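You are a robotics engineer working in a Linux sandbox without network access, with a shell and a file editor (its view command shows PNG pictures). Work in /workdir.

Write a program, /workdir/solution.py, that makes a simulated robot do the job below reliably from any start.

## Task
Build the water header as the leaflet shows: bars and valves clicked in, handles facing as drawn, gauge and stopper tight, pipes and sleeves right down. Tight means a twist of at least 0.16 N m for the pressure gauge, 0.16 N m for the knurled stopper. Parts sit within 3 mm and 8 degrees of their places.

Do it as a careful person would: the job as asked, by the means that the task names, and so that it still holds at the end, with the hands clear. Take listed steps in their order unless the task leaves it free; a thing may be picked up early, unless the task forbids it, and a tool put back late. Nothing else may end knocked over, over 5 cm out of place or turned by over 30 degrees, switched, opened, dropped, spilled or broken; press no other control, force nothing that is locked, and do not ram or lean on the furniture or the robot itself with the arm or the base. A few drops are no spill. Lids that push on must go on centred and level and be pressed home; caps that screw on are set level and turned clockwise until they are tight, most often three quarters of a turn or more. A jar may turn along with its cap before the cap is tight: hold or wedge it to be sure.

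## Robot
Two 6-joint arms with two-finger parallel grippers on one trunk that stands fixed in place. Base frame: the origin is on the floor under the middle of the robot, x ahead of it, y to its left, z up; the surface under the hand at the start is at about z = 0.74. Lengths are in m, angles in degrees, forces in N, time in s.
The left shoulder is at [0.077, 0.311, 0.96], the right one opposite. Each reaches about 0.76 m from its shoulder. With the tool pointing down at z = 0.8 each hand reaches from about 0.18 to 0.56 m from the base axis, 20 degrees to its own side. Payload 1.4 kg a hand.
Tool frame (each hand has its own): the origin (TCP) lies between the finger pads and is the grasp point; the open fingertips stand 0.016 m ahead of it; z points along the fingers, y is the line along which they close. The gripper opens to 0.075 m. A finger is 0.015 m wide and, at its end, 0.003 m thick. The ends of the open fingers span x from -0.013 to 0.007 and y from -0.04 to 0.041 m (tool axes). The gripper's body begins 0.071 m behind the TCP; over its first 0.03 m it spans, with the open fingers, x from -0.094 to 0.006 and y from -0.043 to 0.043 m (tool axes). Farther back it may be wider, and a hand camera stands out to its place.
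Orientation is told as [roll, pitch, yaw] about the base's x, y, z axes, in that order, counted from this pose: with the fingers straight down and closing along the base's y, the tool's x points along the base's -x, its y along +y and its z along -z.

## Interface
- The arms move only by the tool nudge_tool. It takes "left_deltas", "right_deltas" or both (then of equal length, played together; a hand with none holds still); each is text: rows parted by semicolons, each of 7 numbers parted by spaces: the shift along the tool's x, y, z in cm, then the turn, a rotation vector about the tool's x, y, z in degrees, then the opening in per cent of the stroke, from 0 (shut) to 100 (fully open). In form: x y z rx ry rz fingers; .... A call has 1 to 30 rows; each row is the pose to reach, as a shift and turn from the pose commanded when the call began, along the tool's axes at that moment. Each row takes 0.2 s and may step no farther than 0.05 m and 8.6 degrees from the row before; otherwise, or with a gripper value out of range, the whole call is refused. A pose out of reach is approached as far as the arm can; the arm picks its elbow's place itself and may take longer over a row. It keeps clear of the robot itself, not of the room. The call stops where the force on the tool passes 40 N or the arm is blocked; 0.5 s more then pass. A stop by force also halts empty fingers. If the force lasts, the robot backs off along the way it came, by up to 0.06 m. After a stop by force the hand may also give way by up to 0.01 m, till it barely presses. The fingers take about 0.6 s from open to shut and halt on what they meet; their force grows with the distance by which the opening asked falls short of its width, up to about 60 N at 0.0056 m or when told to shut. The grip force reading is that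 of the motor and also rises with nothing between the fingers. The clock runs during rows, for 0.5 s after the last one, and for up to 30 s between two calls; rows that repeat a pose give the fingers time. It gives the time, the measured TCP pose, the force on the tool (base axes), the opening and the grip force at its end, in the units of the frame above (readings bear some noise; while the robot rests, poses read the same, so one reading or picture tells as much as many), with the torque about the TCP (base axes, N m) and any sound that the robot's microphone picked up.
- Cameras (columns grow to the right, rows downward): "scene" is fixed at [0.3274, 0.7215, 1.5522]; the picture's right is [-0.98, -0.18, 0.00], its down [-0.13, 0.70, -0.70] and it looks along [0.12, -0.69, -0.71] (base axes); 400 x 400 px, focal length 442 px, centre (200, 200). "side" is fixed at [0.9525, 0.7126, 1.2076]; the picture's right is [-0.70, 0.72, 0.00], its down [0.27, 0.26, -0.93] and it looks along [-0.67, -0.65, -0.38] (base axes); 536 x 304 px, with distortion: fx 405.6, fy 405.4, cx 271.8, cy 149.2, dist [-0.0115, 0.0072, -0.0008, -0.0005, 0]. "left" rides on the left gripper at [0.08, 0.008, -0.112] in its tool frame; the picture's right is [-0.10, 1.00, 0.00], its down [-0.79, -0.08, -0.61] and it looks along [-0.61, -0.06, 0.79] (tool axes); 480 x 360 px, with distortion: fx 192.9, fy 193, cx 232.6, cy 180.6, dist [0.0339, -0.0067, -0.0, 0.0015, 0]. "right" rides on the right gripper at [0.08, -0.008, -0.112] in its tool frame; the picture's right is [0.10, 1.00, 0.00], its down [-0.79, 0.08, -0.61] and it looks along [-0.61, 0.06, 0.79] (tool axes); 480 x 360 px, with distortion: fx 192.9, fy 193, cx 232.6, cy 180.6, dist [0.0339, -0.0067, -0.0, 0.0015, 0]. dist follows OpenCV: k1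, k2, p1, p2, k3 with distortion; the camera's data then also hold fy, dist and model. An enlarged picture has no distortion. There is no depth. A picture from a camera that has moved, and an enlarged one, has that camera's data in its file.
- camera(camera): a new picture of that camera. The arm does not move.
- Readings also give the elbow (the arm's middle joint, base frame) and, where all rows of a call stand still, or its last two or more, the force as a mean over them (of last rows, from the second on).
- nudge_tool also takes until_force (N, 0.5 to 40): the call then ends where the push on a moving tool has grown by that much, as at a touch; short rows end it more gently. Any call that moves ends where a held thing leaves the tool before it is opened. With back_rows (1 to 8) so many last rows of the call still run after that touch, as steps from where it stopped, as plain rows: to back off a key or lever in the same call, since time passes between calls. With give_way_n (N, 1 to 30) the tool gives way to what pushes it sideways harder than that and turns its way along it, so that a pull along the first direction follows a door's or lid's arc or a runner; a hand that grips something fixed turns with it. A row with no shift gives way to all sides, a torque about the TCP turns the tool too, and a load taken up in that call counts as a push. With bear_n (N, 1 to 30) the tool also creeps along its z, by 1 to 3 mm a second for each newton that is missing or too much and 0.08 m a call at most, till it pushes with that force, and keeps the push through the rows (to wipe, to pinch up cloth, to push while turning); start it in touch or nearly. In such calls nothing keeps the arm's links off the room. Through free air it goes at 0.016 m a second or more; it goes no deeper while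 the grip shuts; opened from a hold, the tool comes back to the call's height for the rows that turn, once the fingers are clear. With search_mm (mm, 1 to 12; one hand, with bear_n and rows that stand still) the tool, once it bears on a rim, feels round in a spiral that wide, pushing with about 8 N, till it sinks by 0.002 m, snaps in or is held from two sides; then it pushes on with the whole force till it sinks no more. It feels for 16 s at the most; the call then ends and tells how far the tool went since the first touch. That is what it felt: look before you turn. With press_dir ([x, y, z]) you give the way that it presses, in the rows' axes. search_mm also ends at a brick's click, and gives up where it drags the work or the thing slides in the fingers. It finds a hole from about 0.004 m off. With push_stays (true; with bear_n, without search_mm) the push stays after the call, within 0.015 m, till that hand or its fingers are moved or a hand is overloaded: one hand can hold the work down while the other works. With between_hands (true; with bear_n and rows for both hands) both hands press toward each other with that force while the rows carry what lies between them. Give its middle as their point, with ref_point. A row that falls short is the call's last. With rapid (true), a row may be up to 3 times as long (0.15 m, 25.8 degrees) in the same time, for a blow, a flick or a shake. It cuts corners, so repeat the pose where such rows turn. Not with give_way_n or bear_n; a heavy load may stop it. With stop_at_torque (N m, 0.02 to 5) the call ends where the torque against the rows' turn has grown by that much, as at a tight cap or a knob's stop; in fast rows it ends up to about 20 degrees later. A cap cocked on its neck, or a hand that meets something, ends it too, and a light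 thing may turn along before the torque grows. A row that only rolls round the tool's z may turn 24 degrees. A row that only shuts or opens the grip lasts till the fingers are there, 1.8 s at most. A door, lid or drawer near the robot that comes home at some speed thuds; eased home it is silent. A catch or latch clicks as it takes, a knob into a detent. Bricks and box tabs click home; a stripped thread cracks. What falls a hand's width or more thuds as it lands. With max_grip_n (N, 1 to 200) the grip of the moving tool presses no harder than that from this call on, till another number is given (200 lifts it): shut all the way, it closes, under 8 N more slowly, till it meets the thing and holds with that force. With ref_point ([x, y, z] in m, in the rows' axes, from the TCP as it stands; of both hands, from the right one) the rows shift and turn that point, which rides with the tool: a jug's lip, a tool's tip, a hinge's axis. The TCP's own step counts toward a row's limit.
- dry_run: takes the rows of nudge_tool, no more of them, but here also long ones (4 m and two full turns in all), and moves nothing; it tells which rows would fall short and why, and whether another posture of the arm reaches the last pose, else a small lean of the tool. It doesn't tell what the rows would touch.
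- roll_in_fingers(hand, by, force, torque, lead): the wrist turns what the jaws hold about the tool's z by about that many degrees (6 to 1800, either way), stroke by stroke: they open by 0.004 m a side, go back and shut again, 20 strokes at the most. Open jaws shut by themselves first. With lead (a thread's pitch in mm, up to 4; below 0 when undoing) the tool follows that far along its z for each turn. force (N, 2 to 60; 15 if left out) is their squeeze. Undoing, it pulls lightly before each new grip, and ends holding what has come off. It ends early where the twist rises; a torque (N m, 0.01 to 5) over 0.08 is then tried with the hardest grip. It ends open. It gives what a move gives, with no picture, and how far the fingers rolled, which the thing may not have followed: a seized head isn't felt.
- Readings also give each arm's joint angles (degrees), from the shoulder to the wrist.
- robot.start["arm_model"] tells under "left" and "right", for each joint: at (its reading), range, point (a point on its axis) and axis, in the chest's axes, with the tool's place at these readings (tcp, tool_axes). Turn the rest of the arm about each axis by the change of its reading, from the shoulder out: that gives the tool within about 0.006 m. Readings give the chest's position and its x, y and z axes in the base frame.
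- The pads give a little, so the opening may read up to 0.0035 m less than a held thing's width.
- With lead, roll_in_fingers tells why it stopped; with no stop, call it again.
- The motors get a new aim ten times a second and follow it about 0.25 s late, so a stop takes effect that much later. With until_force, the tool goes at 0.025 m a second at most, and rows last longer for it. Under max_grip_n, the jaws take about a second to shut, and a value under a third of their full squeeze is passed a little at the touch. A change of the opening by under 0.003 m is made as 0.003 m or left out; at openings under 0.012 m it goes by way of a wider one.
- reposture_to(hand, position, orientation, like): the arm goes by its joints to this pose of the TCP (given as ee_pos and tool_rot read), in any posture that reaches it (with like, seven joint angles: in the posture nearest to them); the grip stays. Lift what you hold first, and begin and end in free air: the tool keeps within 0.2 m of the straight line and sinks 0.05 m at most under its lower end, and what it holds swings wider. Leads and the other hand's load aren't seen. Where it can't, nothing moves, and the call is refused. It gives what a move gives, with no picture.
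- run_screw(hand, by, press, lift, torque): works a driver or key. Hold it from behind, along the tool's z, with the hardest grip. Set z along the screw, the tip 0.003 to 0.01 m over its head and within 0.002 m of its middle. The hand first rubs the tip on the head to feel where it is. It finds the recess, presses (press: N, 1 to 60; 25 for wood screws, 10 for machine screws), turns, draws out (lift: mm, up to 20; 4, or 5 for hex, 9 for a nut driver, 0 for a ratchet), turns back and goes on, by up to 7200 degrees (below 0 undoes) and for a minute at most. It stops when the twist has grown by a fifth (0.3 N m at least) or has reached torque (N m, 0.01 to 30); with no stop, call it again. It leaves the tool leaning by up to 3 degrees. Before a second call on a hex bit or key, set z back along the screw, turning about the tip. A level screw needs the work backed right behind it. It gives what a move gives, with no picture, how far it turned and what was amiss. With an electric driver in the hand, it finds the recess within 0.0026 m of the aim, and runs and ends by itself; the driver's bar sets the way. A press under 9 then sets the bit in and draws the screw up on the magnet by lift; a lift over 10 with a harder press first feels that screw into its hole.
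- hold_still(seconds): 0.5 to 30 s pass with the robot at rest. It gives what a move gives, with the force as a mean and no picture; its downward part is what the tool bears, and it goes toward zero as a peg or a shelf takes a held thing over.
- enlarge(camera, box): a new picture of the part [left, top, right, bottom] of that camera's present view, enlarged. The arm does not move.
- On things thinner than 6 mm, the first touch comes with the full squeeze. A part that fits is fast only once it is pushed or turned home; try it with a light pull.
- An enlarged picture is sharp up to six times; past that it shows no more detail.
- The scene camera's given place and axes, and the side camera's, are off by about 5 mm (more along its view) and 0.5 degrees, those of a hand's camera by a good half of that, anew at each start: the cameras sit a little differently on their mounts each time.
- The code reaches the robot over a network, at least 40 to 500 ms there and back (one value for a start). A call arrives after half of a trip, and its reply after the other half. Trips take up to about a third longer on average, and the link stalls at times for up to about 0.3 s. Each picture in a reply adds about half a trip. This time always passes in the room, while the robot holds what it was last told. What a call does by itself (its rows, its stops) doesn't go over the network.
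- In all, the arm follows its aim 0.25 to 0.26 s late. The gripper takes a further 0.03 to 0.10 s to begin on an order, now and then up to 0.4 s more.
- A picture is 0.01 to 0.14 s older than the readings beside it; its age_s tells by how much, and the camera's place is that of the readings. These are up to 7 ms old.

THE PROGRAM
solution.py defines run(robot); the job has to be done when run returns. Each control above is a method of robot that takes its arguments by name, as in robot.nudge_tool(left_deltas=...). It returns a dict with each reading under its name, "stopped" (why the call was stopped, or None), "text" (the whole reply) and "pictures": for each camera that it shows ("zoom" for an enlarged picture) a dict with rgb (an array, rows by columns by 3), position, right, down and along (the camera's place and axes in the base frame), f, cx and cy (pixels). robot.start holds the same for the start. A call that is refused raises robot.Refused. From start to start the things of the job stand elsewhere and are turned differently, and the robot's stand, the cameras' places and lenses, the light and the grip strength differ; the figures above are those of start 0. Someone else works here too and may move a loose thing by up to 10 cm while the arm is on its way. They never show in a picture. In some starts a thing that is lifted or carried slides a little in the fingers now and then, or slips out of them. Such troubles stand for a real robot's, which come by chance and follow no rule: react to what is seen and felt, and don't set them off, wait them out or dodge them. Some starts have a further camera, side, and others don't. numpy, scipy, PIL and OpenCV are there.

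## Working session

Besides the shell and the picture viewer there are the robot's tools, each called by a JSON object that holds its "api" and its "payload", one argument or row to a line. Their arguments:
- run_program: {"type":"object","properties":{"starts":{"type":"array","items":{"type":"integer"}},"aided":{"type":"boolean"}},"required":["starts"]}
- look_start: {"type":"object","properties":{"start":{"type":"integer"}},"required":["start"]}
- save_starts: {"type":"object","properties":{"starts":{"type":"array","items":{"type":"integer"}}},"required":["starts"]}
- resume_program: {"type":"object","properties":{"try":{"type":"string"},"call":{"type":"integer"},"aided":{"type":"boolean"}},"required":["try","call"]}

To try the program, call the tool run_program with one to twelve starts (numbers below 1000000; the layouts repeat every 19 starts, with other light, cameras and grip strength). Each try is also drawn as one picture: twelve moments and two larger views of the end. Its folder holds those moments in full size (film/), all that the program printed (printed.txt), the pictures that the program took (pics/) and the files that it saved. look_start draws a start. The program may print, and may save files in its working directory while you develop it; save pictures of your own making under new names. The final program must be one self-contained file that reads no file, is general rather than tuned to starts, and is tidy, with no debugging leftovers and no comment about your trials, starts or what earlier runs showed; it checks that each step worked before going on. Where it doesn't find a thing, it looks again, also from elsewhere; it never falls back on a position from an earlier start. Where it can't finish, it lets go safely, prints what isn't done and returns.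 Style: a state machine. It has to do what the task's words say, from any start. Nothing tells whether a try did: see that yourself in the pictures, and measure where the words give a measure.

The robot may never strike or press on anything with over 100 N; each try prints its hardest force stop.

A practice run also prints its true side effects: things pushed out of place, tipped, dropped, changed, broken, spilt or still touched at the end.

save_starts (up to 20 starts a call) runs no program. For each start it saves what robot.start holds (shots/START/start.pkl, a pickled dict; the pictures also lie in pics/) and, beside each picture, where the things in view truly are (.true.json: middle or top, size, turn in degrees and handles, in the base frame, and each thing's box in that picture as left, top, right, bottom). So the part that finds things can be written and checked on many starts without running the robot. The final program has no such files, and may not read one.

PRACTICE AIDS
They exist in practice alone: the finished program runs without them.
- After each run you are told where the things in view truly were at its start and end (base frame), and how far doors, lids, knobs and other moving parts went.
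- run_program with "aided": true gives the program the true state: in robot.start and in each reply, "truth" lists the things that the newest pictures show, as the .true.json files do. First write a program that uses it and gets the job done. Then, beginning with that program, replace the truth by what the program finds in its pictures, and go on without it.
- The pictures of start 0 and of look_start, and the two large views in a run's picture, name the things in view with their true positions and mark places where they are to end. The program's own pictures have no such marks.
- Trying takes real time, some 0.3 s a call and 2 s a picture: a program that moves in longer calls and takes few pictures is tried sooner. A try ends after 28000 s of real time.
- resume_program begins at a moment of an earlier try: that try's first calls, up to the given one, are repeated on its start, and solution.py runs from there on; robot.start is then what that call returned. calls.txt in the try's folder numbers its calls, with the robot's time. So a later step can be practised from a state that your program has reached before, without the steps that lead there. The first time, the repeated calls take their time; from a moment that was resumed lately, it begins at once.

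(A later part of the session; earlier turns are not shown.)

{"api": "run_program", "payload": {
  "starts": [301,409,410,411,412,413,414,416,417,418]
}}

```text
start 301: the program ran to its end; ended at 3080 s after 1791 calls; force stops 0; side effects: none; picture: runs/056_start301/film.png
truly, at the start (base frame, m): blue pipe stub middle [0.458, 0.509, 0.796], turned -67.0 degrees; copper sleeve middle [0.453, -0.357, 0.75], turned -13.0 degrees; blue pipe stub middle [0.477, 0.462, 0.796], turned -67.0 degrees; copper sleeve middle [0.425, -0.27, 0.764], turned -90.0 degrees; blue pipe stub middle [0.497, 0.416, 0.796], turned -67.0 degrees; copper sleeve middle [0.425, -0.22, 0.764], turned -90.0 degrees; red pipe stub middle [0.516, 0.37, 0.796], turned -67.0 degrees; copper sleeve middle [0.425, -0.17, 0.764], turned -90.0 degrees; red pipe stub middle [0.535, 0.324, 0.796], turned -67.0 degrees; copper sleeve middle [0.448, -0.096, 0.764], turned 161.0 degrees; cold water bar middle [0.286, 0.356, 0.761], turned -80.0 degrees; blue handled valve middle [0.494, -0.12, 0.778], turned -90.0 degrees; blue handled valve middle [0.494, -0.17, 0.778], turned -90.0 degrees; blue handled valve middle [0.494, -0.22, 0.778], turned -90.0 degrees; hot water bar middle [0.41, 0.483, 0.77], turned 126.0 degrees; red handled valve middle [0.494, -0.27, 0.778], turned -90.0 degrees
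truly, at the end (base frame, m): blue pipe stub middle [0.46, 0.17, 0.878], turned -153.0 degrees; copper sleeve middle [0.459, 0.071, 0.846], turned -152.0 degrees; blue pipe stub middle [0.46, 0.12, 0.878], turned 155.0 degrees; copper sleeve middle [0.552, 0.095, 0.866], turned -91.0 degrees; blue pipe stub middle [0.459, 0.072, 0.878], turned -150.0 degrees; copper sleeve middle [0.46, 0.17, 0.846], turned -29.0 degrees; red pipe stub middle [0.552, 0.145, 0.898], turned -92.0 degrees; copper sleeve middle [0.46, 0.119, 0.846], turned -83.0 degrees; red pipe stub middle [0.552, 0.096, 0.898], turned -58.0 degrees; copper sleeve middle [0.552, 0.145, 0.866], turned -162.0 degrees; cold water bar middle [0.46, 0.098, 0.783], turned -90.0 degrees; blue handled valve middle [0.454, 0.17, 0.824], turned -89.0 degrees; blue handled valve middle [0.454, 0.12, 0.824], turned -92.0 degrees; blue handled valve middle [0.454, 0.071, 0.824], turned -91.0 degrees; hot water bar middle [0.552, 0.098, 0.803], turned -90.0 degrees; red handled valve middle [0.546, 0.145, 0.844], turned -90.0 degrees
setback: the hot bar doesn't show where it should
setback: the sleeve doesn't show where it should
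setback: the sleeve doesn't show where it should
the header is built

start 409: the program ran to its end; ended at 2384 s after 1538 calls; force stops 0; side effects: none; picture: runs/056_start409/film.png
truly, at the start (base frame, m): blue pipe stub middle [0.477, 0.364, 0.796], turned -76.0 degrees; copper sleeve middle [0.469, -0.517, 0.748], turned 121.0 degrees; blue pipe stub middle [0.489, 0.315, 0.796], turned -76.0 degrees; copper sleeve middle [0.425, -0.42, 0.764], turned -90.0 degrees; blue pipe stub middle [0.5, 0.266, 0.796], turned -76.0 degrees; copper sleeve middle [0.425, -0.37, 0.764], turned -90.0 degrees; red pipe stub middle [0.512, 0.218, 0.796], turned -76.0 degrees; copper sleeve middle [0.425, -0.32, 0.764], turned -90.0 degrees; red pipe stub middle [0.524, 0.169, 0.796], turned -76.0 degrees; copper sleeve middle [0.425, -0.27, 0.764], turned -90.0 degrees; cold water bar middle [0.288, 0.153, 0.764], turned 4.0 degrees; blue handled valve middle [0.494, -0.27, 0.778], turned -90.0 degrees; blue handled valve middle [0.494, -0.32, 0.778], turned -90.0 degrees; blue handled valve middle [0.494, -0.37, 0.778], turned -90.0 degrees; hot water bar middle [0.427, 0.25, 0.777], turned -76.0 degrees; red handled valve middle [0.494, -0.42, 0.778], turned -90.0 degrees
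truly, at the end (base frame, m): blue pipe stub middle [0.46, 0.021, 0.878], turned 160.0 degrees; copper sleeve middle [0.461, -0.08, 0.846], turned -138.0 degrees; blue pipe stub middle [0.46, -0.03, 0.878], turned -120.0 degrees; copper sleeve middle [0.46, -0.029, 0.846], turned -31.0 degrees; blue pipe stub middle [0.46, -0.08, 0.878], turned -138.0 degrees; copper sleeve middle [0.459, 0.021, 0.846], turned -27.0 degrees; red pipe stub middle [0.55, -0.056, 0.899], turned -90.0 degrees; copper sleeve middle [0.551, -0.055, 0.867], turned -60.0 degrees; red pipe stub middle [0.552, -0.005, 0.898], turned -140.0 degrees; copper sleeve middle [0.552, -0.005, 0.866], turned -63.0 degrees; cold water bar middle [0.46, -0.052, 0.783], turned -90.0 degrees; blue handled valve middle [0.454, -0.03, 0.824], turned -89.0 degrees; blue handled valve middle [0.454, -0.08, 0.824], turned -91.0 degrees; blue handled valve middle [0.454, 0.02, 0.824], turned -89.0 degrees; hot water bar middle [0.552, -0.052, 0.803], turned -90.0 degrees; red handled valve middle [0.546, -0.005, 0.844], turned -90.0 degrees
setback: the sleeve doesn't show where it should
the header is built

start 410: the program ran to its end; ended at 2713 s after 1569 calls; force stops 0; side effects: none; picture: runs/056_start410/film.png
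truly, at the start (base frame, m): blue pipe stub middle [0.496, 0.514, 0.796], turned -83.0 degrees; copper sleeve middle [0.335, -0.356, 0.749], turned 165.0 degrees; blue pipe stub middle [0.502, 0.464, 0.796], turned -83.0 degrees; copper sleeve middle [0.348, -0.266, 0.764], turned -108.0 degrees; blue pipe stub middle [0.507, 0.415, 0.796], turned -83.0 degrees; copper sleeve middle [0.363, -0.219, 0.764], turned -108.0 degrees; red pipe stub middle [0.513, 0.365, 0.796], turned -83.0 degrees; copper sleeve middle [0.378, -0.171, 0.764], turned -108.0 degrees; red pipe stub middle [0.519, 0.315, 0.796], turned -83.0 degrees; copper sleeve middle [0.457, -0.101, 0.748], turned 101.0 degrees; cold water bar middle [0.277, 0.43, 0.754], turned 116.0 degrees; blue handled valve middle [0.459, -0.144, 0.778], turned -108.0 degrees; blue handled valve middle [0.444, -0.192, 0.778], turned -108.0 degrees; blue handled valve middle [0.429, -0.24, 0.778], turned -108.0 degrees; hot water bar middle [0.423, 0.468, 0.77], turned 107.0 degrees; red handled valve middle [0.413, -0.287, 0.778], turned -108.0 degrees
truly, at the end (base frame, m): blue pipe stub middle [0.46, 0.07, 0.878], turned -161.0 degrees; copper sleeve middle [0.46, 0.07, 0.846], turned 168.0 degrees; blue pipe stub middle [0.46, 0.121, 0.878], turned -97.0 degrees; copper sleeve middle [0.552, 0.145, 0.866], turned -65.0 degrees; blue pipe stub middle [0.459, 0.17, 0.878], turned -57.0 degrees; copper sleeve middle [0.459, 0.121, 0.846], turned -75.0 degrees; red pipe stub middle [0.553, 0.095, 0.898], turned -100.0 degrees; copper sleeve middle [0.553, 0.095, 0.866], turned -70.0 degrees; red pipe stub middle [0.552, 0.145, 0.898], turned -119.0 degrees; copper sleeve middle [0.46, 0.169, 0.846], turned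 95.0 degrees; cold water bar middle [0.46, 0.098, 0.783], turned -90.0 degrees; blue handled valve middle [0.454, 0.17, 0.824], turned -89.0 degrees; blue handled valve middle [0.454, 0.12, 0.824], turned -89.0 degrees; blue handled valve middle [0.454, 0.07, 0.824], turned -91.0 degrees; hot water bar middle [0.552, 0.098, 0.803], turned -90.0 degrees; red handled valve middle [0.546, 0.145, 0.844], turned -90.0 degrees
setback: the sleeve doesn't show where it should
setback: the fingers don't get round the sleeve
the header is built

start 411: the program ran to its end; ended at 2830 s after 1919 calls; force stops 0; side effects: none; picture: runs/056_start411/film.png
truly, at the start (base frame, m): blue pipe stub middle [0.589, 0.41, 0.796], turned -106.0 degrees; copper sleeve middle [0.425, -0.37, 0.764], turned -90.0 degrees; blue pipe stub middle [0.575, 0.362, 0.796], turned -106.0 degrees; copper sleeve middle [0.425, -0.32, 0.764], turned -90.0 degrees; blue pipe stub middle [0.562, 0.314, 0.796], turned -106.0 degrees; copper sleeve middle [0.425, -0.27, 0.764], turned -90.0 degrees; red pipe stub middle [0.548, 0.266, 0.796], turned -106.0 degrees; copper sleeve middle [0.425, -0.22, 0.764], turned -90.0 degrees; red pipe stub middle [0.534, 0.218, 0.796], turned -106.0 degrees; copper sleeve middle [0.425, -0.17, 0.764], turned -90.0 degrees; cold water bar middle [0.368, 0.249, 0.77], turned -109.0 degrees; blue handled valve middle [0.498, -0.12, 0.774], turned -169.0 degrees; blue handled valve middle [0.494, -0.22, 0.778], turned -90.0 degrees; blue handled valve middle [0.494, -0.27, 0.778], turned -90.0 degrees; hot water bar middle [0.49, 0.336, 0.777], turned -106.0 degrees; red handled valve middle [0.494, -0.32, 0.778], turned -90.0 degrees
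truly, at the end (base frame, m): blue pipe stub middle [0.46, 0.02, 0.878], turned 147.0 degrees; copper sleeve middle [0.552, 0.045, 0.866], turned -55.0 degrees; blue pipe stub middle [0.459, 0.12, 0.878], turned 147.0 degrees; copper sleeve middle [0.46, 0.02, 0.846], turned -45.0 degrees; blue pipe stub middle [0.46, 0.07, 0.878], turned -170.0 degrees; copper sleeve middle [0.46, 0.07, 0.846], turned -49.0 degrees; red pipe stub middle [0.552, 0.045, 0.898], turned -93.0 degrees; red pipe stub middle [0.552, 0.095, 0.898], turned -136.0 degrees; copper sleeve middle [0.459, 0.121, 0.846], turned -63.0 degrees; cold water bar middle [0.46, 0.048, 0.783], turned -90.0 degrees; blue handled valve middle [0.546, 0.045, 0.844], turned -92.0 degrees; blue handled valve middle [0.454, 0.07, 0.824], turned -90.0 degrees; blue handled valve middle [0.454, 0.12, 0.824], turned -91.0 degrees; hot water bar middle [0.552, 0.048, 0.803], turned -90.0 degrees; red handled valve middle [0.546, 0.095, 0.844], turned -89.0 degrees; red handled valve middle [0.454, 0.02, 0.824], turned -90.0 degrees
setback: the cold bar doesn't show where it should
setback: the red valve doesn't show where it should
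setback: the blue valve isn't in its seat
setback: the blue valve isn't in its seat
not done: red valve, blue valve, blue pipe, sleeve

start 412: the program ran to its end; ended at 2038 s after 1312 calls; force stops 0; side effects: none; picture: runs/056_start412/film.png
truly, at the start (base frame, m): blue pipe stub middle [0.521, 0.483, 0.796], turned -81.0 degrees; copper sleeve middle [0.401, -0.347, 0.764], turned -91.0 degrees; blue pipe stub middle [0.529, 0.433, 0.796], turned -81.0 degrees; copper sleeve middle [0.402, -0.297, 0.764], turned -91.0 degrees; blue pipe stub middle [0.537, 0.384, 0.796], turned -81.0 degrees; copper sleeve middle [0.403, -0.247, 0.764], turned -91.0 degrees; red pipe stub middle [0.544, 0.335, 0.796], turned -81.0 degrees; copper sleeve middle [0.404, -0.197, 0.764], turned -91.0 degrees; red pipe stub middle [0.552, 0.285, 0.796], turned -81.0 degrees; copper sleeve middle [0.419, -0.118, 0.763], turned -140.0 degrees; cold water bar middle [0.321, 0.38, 0.764], turned 65.0 degrees; blue handled valve middle [0.473, -0.149, 0.778], turned -91.0 degrees; blue handled valve middle [0.473, -0.199, 0.778], turned -91.0 degrees; blue handled valve middle [0.472, -0.249, 0.778], turned -91.0 degrees; hot water bar middle [0.438, 0.442, 0.77], turned -95.0 degrees; red handled valve middle [0.471, -0.299, 0.778], turned -91.0 degrees
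truly, at the end (base frame, m): blue pipe stub middle [0.521, 0.483, 0.796], turned -81.0 degrees; copper sleeve middle [0.401, -0.347, 0.764], turned -91.0 degrees; blue pipe stub middle [0.529, 0.434, 0.796], turned -81.0 degrees; copper sleeve middle [0.402, -0.297, 0.764], turned -91.0 degrees; blue pipe stub middle [0.537, 0.385, 0.796], turned -81.0 degrees; copper sleeve middle [0.403, -0.247, 0.764], turned -91.0 degrees; red pipe stub middle [0.552, 0.046, 0.899], turned -89.0 degrees; copper sleeve middle [0.552, 0.046, 0.867], turned -60.0 degrees; red pipe stub middle [0.552, 0.094, 0.898], turned -123.0 degrees; copper sleeve middle [0.552, 0.094, 0.866], turned -48.0 degrees; cold water bar middle [0.46, 0.047, 0.792], turned -90.0 degrees; blue handled valve middle [0.474, -0.149, 0.778], turned -91.0 degrees; blue handled valve middle [0.473, -0.199, 0.778], turned -91.0 degrees; blue handled valve middle [0.472, -0.249, 0.778], turned -91.0 degrees; hot water bar middle [0.552, 0.048, 0.803], turned -90.0 degrees; red handled valve middle [0.546, 0.095, 0.844], turned -90.0 degrees
not done: cold bar, gauge, blue valve, blue valve, blue valve, blue pipe, blue pipe, blue pipe, sleeve, sleeve, sleeve

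start 413: the program ran to its end; ended at 2027 s after 1469 calls; force stops 0; side effects: none; picture: runs/056_start413/film.png
truly, at the start (base frame, m): blue pipe stub middle [0.526, 0.352, 0.796], turned -84.0 degrees; copper sleeve middle [0.342, -0.488, 0.748], turned 176.0 degrees; blue pipe stub middle [0.532, 0.302, 0.796], turned -84.0 degrees; copper sleeve middle [0.33, -0.401, 0.764], turned -89.0 degrees; blue pipe stub middle [0.538, 0.253, 0.796], turned -84.0 degrees; copper sleeve middle [0.329, -0.351, 0.764], turned -89.0 degrees; red pipe stub middle [0.543, 0.203, 0.796], turned -84.0 degrees; copper sleeve middle [0.328, -0.301, 0.764], turned -89.0 degrees; red pipe stub middle [0.549, 0.153, 0.796], turned -84.0 degrees; copper sleeve middle [0.347, -0.205, 0.749], turned 179.0 degrees; cold water bar middle [0.339, 0.316, 0.768], turned -178.0 degrees; blue handled valve middle [0.397, -0.251, 0.778], turned -89.0 degrees; blue handled valve middle [0.397, -0.301, 0.778], turned -89.0 degrees; blue handled valve middle [0.398, -0.351, 0.778], turned -89.0 degrees; hot water bar middle [0.457, 0.168, 0.77], turned -85.0 degrees; red handled valve middle [0.399, -0.401, 0.778], turned -89.0 degrees
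truly, at the end (base frame, m): blue pipe stub middle [0.46, -0.031, 0.878], turned -158.0 degrees; copper sleeve middle [0.459, -0.08, 0.846], turned -120.0 degrees; blue pipe stub middle [0.459, -0.08, 0.878], turned -148.0 degrees; copper sleeve middle [0.46, -0.031, 0.846], turned -42.0 degrees; blue pipe stub middle [0.46, 0.02, 0.878], turned -58.0 degrees; copper sleeve middle [0.461, 0.02, 0.846], turned -27.0 degrees; red pipe stub middle [0.552, -0.005, 0.898], turned -111.0 degrees; copper sleeve middle [0.552, -0.055, 0.866], turned -115.0 degrees; red pipe stub middle [0.552, -0.055, 0.898], turned -82.0 degrees; copper sleeve middle [0.552, -0.005, 0.866], turned 62.0 degrees; cold water bar middle [0.46, -0.052, 0.783], turned -90.0 degrees; blue handled valve middle [0.454, -0.08, 0.824], turned -91.0 degrees; blue handled valve middle [0.454, 0.02, 0.824], turned -89.0 degrees; blue handled valve middle [0.454, -0.03, 0.824], turned -90.0 degrees; hot water bar middle [0.552, -0.052, 0.803], turned -90.0 degrees; red handled valve middle [0.546, -0.005, 0.844], turned -90.0 degrees
setback: the cold bar has slid too far in the fingers
setback: the sleeve doesn't show where it should
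the header is built

start 414: the program ran to its end; ended at 2217 s after 1517 calls; force stops 0; side effects: none; picture: runs/056_start414/film.png
truly, at the start (base frame, m): blue pipe stub middle [0.554, 0.457, 0.796], turned -87.0 degrees; copper sleeve middle [0.288, -0.35, 0.764], turned -89.0 degrees; blue pipe stub middle [0.556, 0.407, 0.796], turned -87.0 degrees; copper sleeve middle [0.287, -0.3, 0.764], turned -89.0 degrees; blue pipe stub middle [0.559, 0.357, 0.796], turned -87.0 degrees; copper sleeve middle [0.286, -0.25, 0.764], turned -89.0 degrees; red pipe stub middle [0.562, 0.307, 0.796], turned -87.0 degrees; copper sleeve middle [0.285, -0.2, 0.764], turned -89.0 degrees; red pipe stub middle [0.564, 0.257, 0.796], turned -87.0 degrees; copper sleeve middle [0.284, -0.15, 0.764], turned -89.0 degrees; cold water bar middle [0.352, 0.342, 0.763], turned -62.0 degrees; blue handled valve middle [0.55, -0.124, 0.774], turned -168.0 degrees; blue handled valve middle [0.354, -0.199, 0.778], turned -89.0 degrees; blue handled valve middle [0.355, -0.249, 0.778], turned -89.0 degrees; hot water bar middle [0.519, 0.24, 0.77], turned 90.0 degrees; red handled valve middle [0.356, -0.299, 0.778], turned -89.0 degrees
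truly, at the end (base frame, m): blue pipe stub middle [0.46, 0.02, 0.878], turned -163.0 degrees; copper sleeve middle [0.553, 0.095, 0.866], turned -84.0 degrees; blue pipe stub middle [0.46, 0.12, 0.878], turned 159.0 degrees; copper sleeve middle [0.552, 0.046, 0.866], turned -44.0 degrees; blue pipe stub middle [0.46, 0.07, 0.878], turned -146.0 degrees; copper sleeve middle [0.459, 0.12, 0.846], turned -50.0 degrees; red pipe stub middle [0.552, 0.095, 0.898], turned -116.0 degrees; copper sleeve middle [0.46, 0.02, 0.846], turned -67.0 degrees; red pipe stub middle [0.551, 0.045, 0.898], turned -72.0 degrees; copper sleeve middle [0.46, 0.07, 0.846], turned -41.0 degrees; cold water bar middle [0.46, 0.048, 0.783], turned -90.0 degrees; blue handled valve middle [0.454, 0.02, 0.824], turned -90.0 degrees; blue handled valve middle [0.454, 0.12, 0.824], turned -90.0 degrees; blue handled valve middle [0.454, 0.07, 0.824], turned -91.0 degrees; hot water bar middle [0.552, 0.048, 0.803], turned -90.0 degrees; red handled valve middle [0.546, 0.095, 0.844], turned -89.0 degrees
setback: the hot bar has slipped from the hand
setback: the hot bar has slid too far in the fingers
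the header is built

start 416: the program ran to its end; ended at 2552 s after 1627 calls; force stops 0; side effects: none; picture: runs/056_start416/film.png
truly, at the start (base frame, m): blue pipe stub middle [0.524, 0.539, 0.796], turned -82.0 degrees; copper sleeve middle [0.389, -0.329, 0.764], turned -91.0 degrees; blue pipe stub middle [0.53, 0.49, 0.796], turned -82.0 degrees; copper sleeve middle [0.391, -0.279, 0.764], turned -91.0 degrees; blue pipe stub middle [0.537, 0.44, 0.796], turned -82.0 degrees; copper sleeve middle [0.392, -0.229, 0.764], turned -91.0 degrees; red pipe stub middle [0.543, 0.391, 0.796], turned -82.0 degrees; copper sleeve middle [0.393, -0.179, 0.764], turned -91.0 degrees; red pipe stub middle [0.55, 0.341, 0.796], turned -82.0 degrees; copper sleeve middle [0.394, -0.129, 0.764], turned -91.0 degrees; cold water bar middle [0.389, 0.289, 0.77], turned 75.0 degrees; blue handled valve middle [0.463, -0.131, 0.778], turned -91.0 degrees; blue handled valve middle [0.462, -0.181, 0.778], turned -91.0 degrees; blue handled valve middle [0.461, -0.231, 0.778], turned -91.0 degrees; hot water bar middle [0.462, 0.431, 0.777], turned -82.0 degrees; red handled valve middle [0.459, -0.281, 0.778], turned -91.0 degrees
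truly, at the end (base frame, m): blue pipe stub middle [0.509, 0.07, 0.878], turned -126.0 degrees; copper sleeve middle [0.51, 0.17, 0.846], turned -21.0 degrees; blue pipe stub middle [0.51, 0.12, 0.878], turned -156.0 degrees; copper sleeve middle [0.602, 0.094, 0.866], turned -49.0 degrees; blue pipe stub middle [0.51, 0.169, 0.878], turned -36.0 degrees; copper sleeve middle [0.603, 0.145, 0.866], turned -53.0 degrees; red pipe stub middle [0.602, 0.094, 0.898], turned -85.0 degrees; copper sleeve middle [0.511, 0.12, 0.846], turned -55.0 degrees; red pipe stub middle [0.603, 0.144, 0.898], turned -114.0 degrees; copper sleeve middle [0.51, 0.07, 0.846], turned -61.0 degrees; cold water bar middle [0.51, 0.098, 0.783], turned -90.0 degrees; blue handled valve middle [0.504, 0.17, 0.824], turned -90.0 degrees; blue handled valve middle [0.504, 0.07, 0.824], turned -91.0 degrees; blue handled valve middle [0.504, 0.12, 0.824], turned -89.0 degrees; hot water bar middle [0.602, 0.098, 0.803], turned -90.0 degrees; red handled valve middle [0.596, 0.145, 0.844], turned -90.0 degrees
setback: the cold bar doesn't show where it should
setback: the red valve doesn't show where it should
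the header is built

start 417: the program ran to its end; ended at 2222 s after 1406 calls; force stops 0; side effects: none; picture: runs/056_start417/film.png
truly, at the start (base frame, m): blue pipe stub middle [0.557, 0.457, 0.796], turned -87.0 degrees; copper sleeve middle [0.445, -0.399, 0.748], turned -102.0 degrees; blue pipe stub middle [0.56, 0.407, 0.796], turned -87.0 degrees; copper sleeve middle [0.431, -0.311, 0.764], turned -90.0 degrees; blue pipe stub middle [0.563, 0.357, 0.796], turned -87.0 degrees; copper sleeve middle [0.431, -0.261, 0.764], turned -90.0 degrees; red pipe stub middle [0.565, 0.308, 0.796], turned -87.0 degrees; copper sleeve middle [0.431, -0.211, 0.764], turned -90.0 degrees; red pipe stub middle [0.568, 0.258, 0.796], turned -87.0 degrees; copper sleeve middle [0.43, -0.161, 0.764], turned -90.0 degrees; cold water bar middle [0.398, 0.268, 0.77], turned -73.0 degrees; blue handled valve middle [0.499, -0.16, 0.778], turned -90.0 degrees; blue handled valve middle [0.5, -0.21, 0.778], turned -90.0 degrees; blue handled valve middle [0.5, -0.26, 0.778], turned -90.0 degrees; hot water bar middle [0.49, 0.4, 0.77], turned -84.0 degrees; red handled valve middle [0.5, -0.31, 0.778], turned -90.0 degrees
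truly, at the end (base frame, m): blue pipe stub middle [0.459, 0.02, 0.878], turned -164.0 degrees; copper sleeve middle [0.46, 0.021, 0.846], turned 6.0 degrees; blue pipe stub middle [0.46, 0.071, 0.878], turned -160.0 degrees; copper sleeve middle [0.46, 0.071, 0.846], turned -42.0 degrees; blue pipe stub middle [0.46, 0.12, 0.878], turned -45.0 degrees; copper sleeve middle [0.552, 0.094, 0.866], turned -61.0 degrees; red pipe stub middle [0.553, 0.044, 0.898], turned -103.0 degrees; copper sleeve middle [0.46, 0.12, 0.846], turned -54.0 degrees; red pipe stub middle [0.552, 0.094, 0.898], turned -132.0 degrees; copper sleeve middle [0.553, 0.044, 0.866], turned -60.0 degrees; cold water bar middle [0.46, 0.048, 0.783], turned -90.0 degrees; blue handled valve middle [0.454, 0.02, 0.824], turned -91.0 degrees; blue handled valve middle [0.454, 0.07, 0.824], turned -91.0 degrees; blue handled valve middle [0.454, 0.12, 0.824], turned -90.0 degrees; hot water bar middle [0.552, 0.048, 0.803], turned -90.0 degrees; red handled valve middle [0.546, 0.095, 0.844], turned -90.0 degrees
setback: the red valve has slipped from the hand
the header is built

start 418: the program ran to its end; ended at 1969 s after 1458 calls; force stops 0; side effects: none; picture: runs/056_start418/film.png
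truly, at the start (base frame, m): blue pipe stub middle [0.454, 0.39, 0.796], turned -82.0 degrees; copper sleeve middle [0.349, -0.457, 0.764], turned -96.0 degrees; blue pipe stub middle [0.461, 0.34, 0.796], turned -82.0 degrees; copper sleeve middle [0.354, -0.407, 0.764], turned -96.0 degrees; blue pipe stub middle [0.468, 0.291, 0.796], turned -82.0 degrees; copper sleeve middle [0.359, -0.358, 0.764], turned -96.0 degrees; red pipe stub middle [0.475, 0.241, 0.796], turned -82.0 degrees; copper sleeve middle [0.364, -0.308, 0.764], turned -96.0 degrees; red pipe stub middle [0.482, 0.192, 0.796], turned -82.0 degrees; copper sleeve middle [0.369, -0.258, 0.764], turned -96.0 degrees; cold water bar middle [0.235, 0.232, 0.763], turned 138.0 degrees; blue handled valve middle [0.488, -0.188, 0.76], turned -3.0 degrees; blue handled valve middle [0.433, -0.315, 0.778], turned -96.0 degrees; blue handled valve middle [0.428, -0.364, 0.778], turned -96.0 degrees; hot water bar middle [0.404, 0.194, 0.77], turned -66.0 degrees; red handled valve middle [0.423, -0.414, 0.778], turned -96.0 degrees
truly, at the end (base frame, m): blue pipe stub middle [0.46, 0.07, 0.878], turned 169.0 degrees; copper sleeve middle [0.459, 0.02, 0.846], turned -28.0 degrees; blue pipe stub middle [0.46, 0.02, 0.878], turned -117.0 degrees; copper sleeve middle [0.459, -0.031, 0.846], turned -41.0 degrees; blue pipe stub middle [0.459, -0.031, 0.878], turned -84.0 degrees; copper sleeve middle [0.551, -0.004, 0.866], turned -41.0 degrees; red pipe stub middle [0.551, -0.005, 0.898], turned -96.0 degrees; copper sleeve middle [0.46, 0.07, 0.846], turned -36.0 degrees; red pipe stub middle [0.552, 0.045, 0.898], turned -129.0 degrees; copper sleeve middle [0.552, 0.045, 0.866], turned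 -68.0 degrees; cold water bar middle [0.46, -0.002, 0.783], turned -90.0 degrees; blue handled valve middle [0.454, -0.03, 0.824], turned -90.0 degrees; blue handled valve middle [0.454, 0.07, 0.824], turned -90.0 degrees; blue handled valve middle [0.454, 0.02, 0.824], turned -91.0 degrees; hot water bar middle [0.552, -0.002, 0.803], turned -90.0 degrees; red handled valve middle [0.546, 0.045, 0.844], turned -91.0 degrees
setback: the cold bar doesn't show where it should
the header is built
```

```bash
cd /workdir; ./Q 056_start41[12] | sed 's/ w0 v0\]/]/g; s/ w[0-9] v1 P[0-9]*\]/]/g; s/ w[0-9] v1\]/]/g' | cut -c1-1500; grep " parts " runs/056_start411/log.txt | cut -c1-40,41-700 | sed -E 's/(red|blue) pipe\([^)]*\)[0-9]+ //g; s/sleeve\([^)]*\)[0-9]+ //g' | head -8
```

```text
== 056_start411
24 28s r26 SURVEY BVr>[72] HBl[98]* CBl>[151]
172 256s r383 *** SETBACK the cold bar doesn't show where it should
179 272s r408 SURVEY CBl[222]* str[262 w4 v1 Pk14:0.34] gar[390 w4 v1 Pk17:0.39] RVr[551]* I RVr>[609]
635 1059s r1159 *** SETBACK the red valve doesn't show where it should
635 1059s r1159 SURVEY RVl[676]B RVl[731 w6 v0 P36]B RVl[776 w5 v0 P30]B BVr[814]* BVr[858]* I BVl>[920] BVl[946]B BVl[998 w6 v0 P36]B BVl[1035 w6 v0 P36]B RPl[1074] RPl[1120] BPl[1174] BPl[1218] BPl[1264] sll[1310] slr[1360 w18 v4] sll[1464] slr[1514] slr[1548]
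1597 2201s r2505 REVIEW
1607 2225s r2525 DOUBT ['red valve', 'blue valve']
1625 2239s r2543 *** SETBACK the blue valve isn't in its seat
1625 2239s r2543 SURVEY I MISSING ['blue valve']
1679 2360s r2671 SURVEY MISSING ['blue pipe', 'blue valve']
1748 2482s r2801 *** SETBACK the blue valve isn't in its seat
1748 2482s r2801 SURVEY MISSING ['blue valve']
1791 2555s r2905 SURVEY MISSING ['blue valve']
1837 2650s r3019 SURVEY MISSING ['blue valve']
1875 2735s r3111 SURVEY MISSING ['blue pipe', 'blue valve']
1919 2830s r3222 FINISH
1919 2830s r3222 END done 16 of 19
== 056_start412
24 33s r26 SURVEY I sll>[86] HBl>[112] HBl[135]* CBl>[174]S CBl[196 w15 v1 P40]BSO(EX True cold bar sup 0.67 seen 1345 xy 0.2 -2.1 depth 8.6 rot -5.2 -0.3 0.4 filled False over [) CBl[293 w5 v0 P34]B(EX True cold bar sup 0.69 seen 2030 xy 0.2 -2.0 depth 8.6 rot -5.3 0.5 -0.0 filled False over [) CBl[328 w4 v0 P28]B(EX True cold bar sup 0.68 seen 2037 xy 0.1 -1.9 depth 8.4 rot -5.2 0.5 0.0 filled False over [0) CBl[362 w4 v0 P28]B(EX True cold bar sup 0.68 seen 1989 xy 0.2 -2.0 depth 8.6 rot -5.2 0.4 -0.0 filled False over [) CBl[397 w5 v0 P34]B(EX True cold bar sup 0.67 seen 1918 xy 0.1 -2.0 depth 8.7 rot -5.2 0.5 -0.1 filled False over [) CBl[434 w4 v0 P28]B(EX True cold bar sup 0.68 seen 2035 xy 0.0 -2.0 depth 8.6 rot -5.3 0.3 -0.1 filled False over [) CBl[468 w4 v0 P28]B(EX True cold bar sup 0.71 seen 2053 xy 0.3 -1.7 depth 8.7 rot -5.2 0.3 0.0 filled False over [0) CBl[503 w6 v0 P40]BB(EX True cold bar sup 0.70 seen 1919 xy 0.0 -1.8 depth 8.7 rot -5.3 0.6 -0.1 filled False over [) CBl[545 w4 v0 P28]B(EX True cold bar sup 0.67 seen 1952 xy 0.1 -1.8 depth 8.7 rot -5.2 0.4 -0.1 filled False over [) CBl[578 w6 v0 P40]BB(EX True cold bar sup 0.69 seen 1927 xy -0.7 -2.2 depth 8.4 rot -5.3 0.5 -0.2 filled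 False over ) str[624 w4 v1 Pk18:0.34]SS RVr[769]* I RVr>[833] RVl[856]S* RPl[923] RPl[974 w11 v1 P14]S sll[1033] sll[1072]
1118 1728s r1879 REVIEW
1130 1750s r1895 DOUBT [] CBl[1130 w4 v0 P28]B(EX True cold bar sup 0.68 seen 2048 xy -0.1 -1.9 depth 8.7 rot -5.2 0.3 -0.3 filled False over ) CBl[1165 w4 v0 P28]B(EX True cold bar sup 0.66 seen 2033 xy -0.4 -2.0 depth 8.5 rot -5.3 0.6 -0.3 filled False over ) CBl[1197 w4 v0 P28]B(EX True cold bar sup 0.70 seen 2035 xy -0.2 -2.1 depth 8.7 rot -5.2 0.3 -0.3 filled False over ) CBl[1230 w4 v0 P28]B(EX True cold bar sup 0.73 seen 2089 xy -0.4 -1.8 depth 8.6 rot -5.3 0.5 -0.4 filled False over ) CBl[1264 w4 v0 P28]B(EX True cold bar sup 0.69 seen 2075 xy -0.3 -1.7 depth 8.5 rot -5.3 0.3 -0.3 filled False over )
1298 1998s r2152 REVIEW
1310 2027s r2175 DOUBT []
1310 2027s r2175 FINISH
1312 2038s r2181 END done 8 of 19
[72 98s r197]   parts cold bar(369 246 770 t90)47 hot bar(491 333 777 t0)44 gauge(575 -224 767 t0)58 red valve(496 -324 778 t0)45 blue valve(499 -124 774 t0)38 blue valve(496 -224 778 t0)41 red valve(550 -474 758 t88)40 blue valve(496 -274 778 t0)34 stopper(707 -328 756 t0)43 MISSING []
[222 338s r501]   parts cold bar(242 261 761 t1)43 gauge(575 -224 766 t0)58 blue valve(495 -224 778 t0)46 red valve(496 -324 778 t0)44 blue valve(495 -274 778 t0)36 red valve(550 -474 758 t88)38 blue valve(305 -160 774 t0)36 stopper(707 -328 755 t0)39 MISSING []
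[609 1016s r1113]   parts blue valve(495 -224 778 t0)46 blue valve(495 -274 778 t0)36 blue valve(304 -159 774 t1)36 red valve(551 -475 757 t90)38 MISSING []
[676 1126s r1231]   parts blue valve(495 -274 778 t0)37 blue valve(306 42 753 t90)30 blue valve(495 -224 777 t0)33 red valve(304 -160 774 t0)22 MISSING []
[920 1442s r1606]   parts blue valve(306 42 753 t91)37 MISSING []
[1669 2315s r2636]   parts blue valve(226 625 761 t117)10 MISSING []
[1679 2360s r2671]   parts MISSING ['blue valve']
[1726 2431s r2764]   parts MISSING ['blue pipe', 'blue valve']
```

```bash
cd /workdir && ls && wc -l src/*
```

```text
L
M
P
Q
S
T
TR
bak
build.py
data
debug.py
dev.py
ed.py
exp
pics
runs
shots
solution.py
src
start0
tmp
   132 src/00_head.py
   269 src/10_solids.py
    80 src/15_shapes.py
   331 src/20_arm.py
    50 src/25_colours.py
   307 src/30_vision.py
   213 src/35_finder.py
    80 src/40_plan.py
   406 src/42_kinds.py
   305 src/45_cell.py
   160 src/50_chart.py
   426 src/60_skills.py
   282 src/70_job.py
  3041 total
## 02:00 29 Dec: tint BEFORE mount fit (was a bug); lane(); clicks count; right_up; doubted queue; robust find_board/tray
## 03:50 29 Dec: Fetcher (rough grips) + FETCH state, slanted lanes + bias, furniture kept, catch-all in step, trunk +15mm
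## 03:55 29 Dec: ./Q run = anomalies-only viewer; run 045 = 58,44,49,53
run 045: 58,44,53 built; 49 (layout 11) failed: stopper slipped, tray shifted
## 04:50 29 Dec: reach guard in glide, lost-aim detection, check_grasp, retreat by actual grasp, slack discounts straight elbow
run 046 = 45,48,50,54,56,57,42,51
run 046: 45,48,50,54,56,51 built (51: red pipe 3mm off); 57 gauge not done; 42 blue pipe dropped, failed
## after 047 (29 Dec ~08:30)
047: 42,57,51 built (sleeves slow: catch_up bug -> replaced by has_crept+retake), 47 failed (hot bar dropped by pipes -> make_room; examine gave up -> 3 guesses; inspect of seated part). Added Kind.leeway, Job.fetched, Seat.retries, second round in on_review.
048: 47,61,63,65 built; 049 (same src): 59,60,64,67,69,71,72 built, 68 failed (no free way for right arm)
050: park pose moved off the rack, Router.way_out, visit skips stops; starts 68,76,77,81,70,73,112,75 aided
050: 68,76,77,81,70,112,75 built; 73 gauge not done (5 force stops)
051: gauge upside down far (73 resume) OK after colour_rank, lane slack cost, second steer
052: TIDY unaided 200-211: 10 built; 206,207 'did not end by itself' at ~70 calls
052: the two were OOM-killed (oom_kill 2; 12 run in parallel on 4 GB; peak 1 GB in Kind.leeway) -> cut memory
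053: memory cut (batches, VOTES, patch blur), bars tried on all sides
053 unaided 300-309: 9 built; 301 not done: gauge
054: debug (exp/r4.py, stops after stage 2) 301,320,339 - solution.py is DEBUG build now; tidy copy bak/053_solution.py
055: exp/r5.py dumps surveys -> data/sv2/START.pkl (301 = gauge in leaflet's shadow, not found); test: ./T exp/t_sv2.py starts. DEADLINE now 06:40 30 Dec
056: dial in shade (PALE line + local contrast), doubtful where a pick failed; debug unaided 301,410..418
056: 8 of 10; 411 valves swapped red/blue; 412 cold bar not pressed home
```

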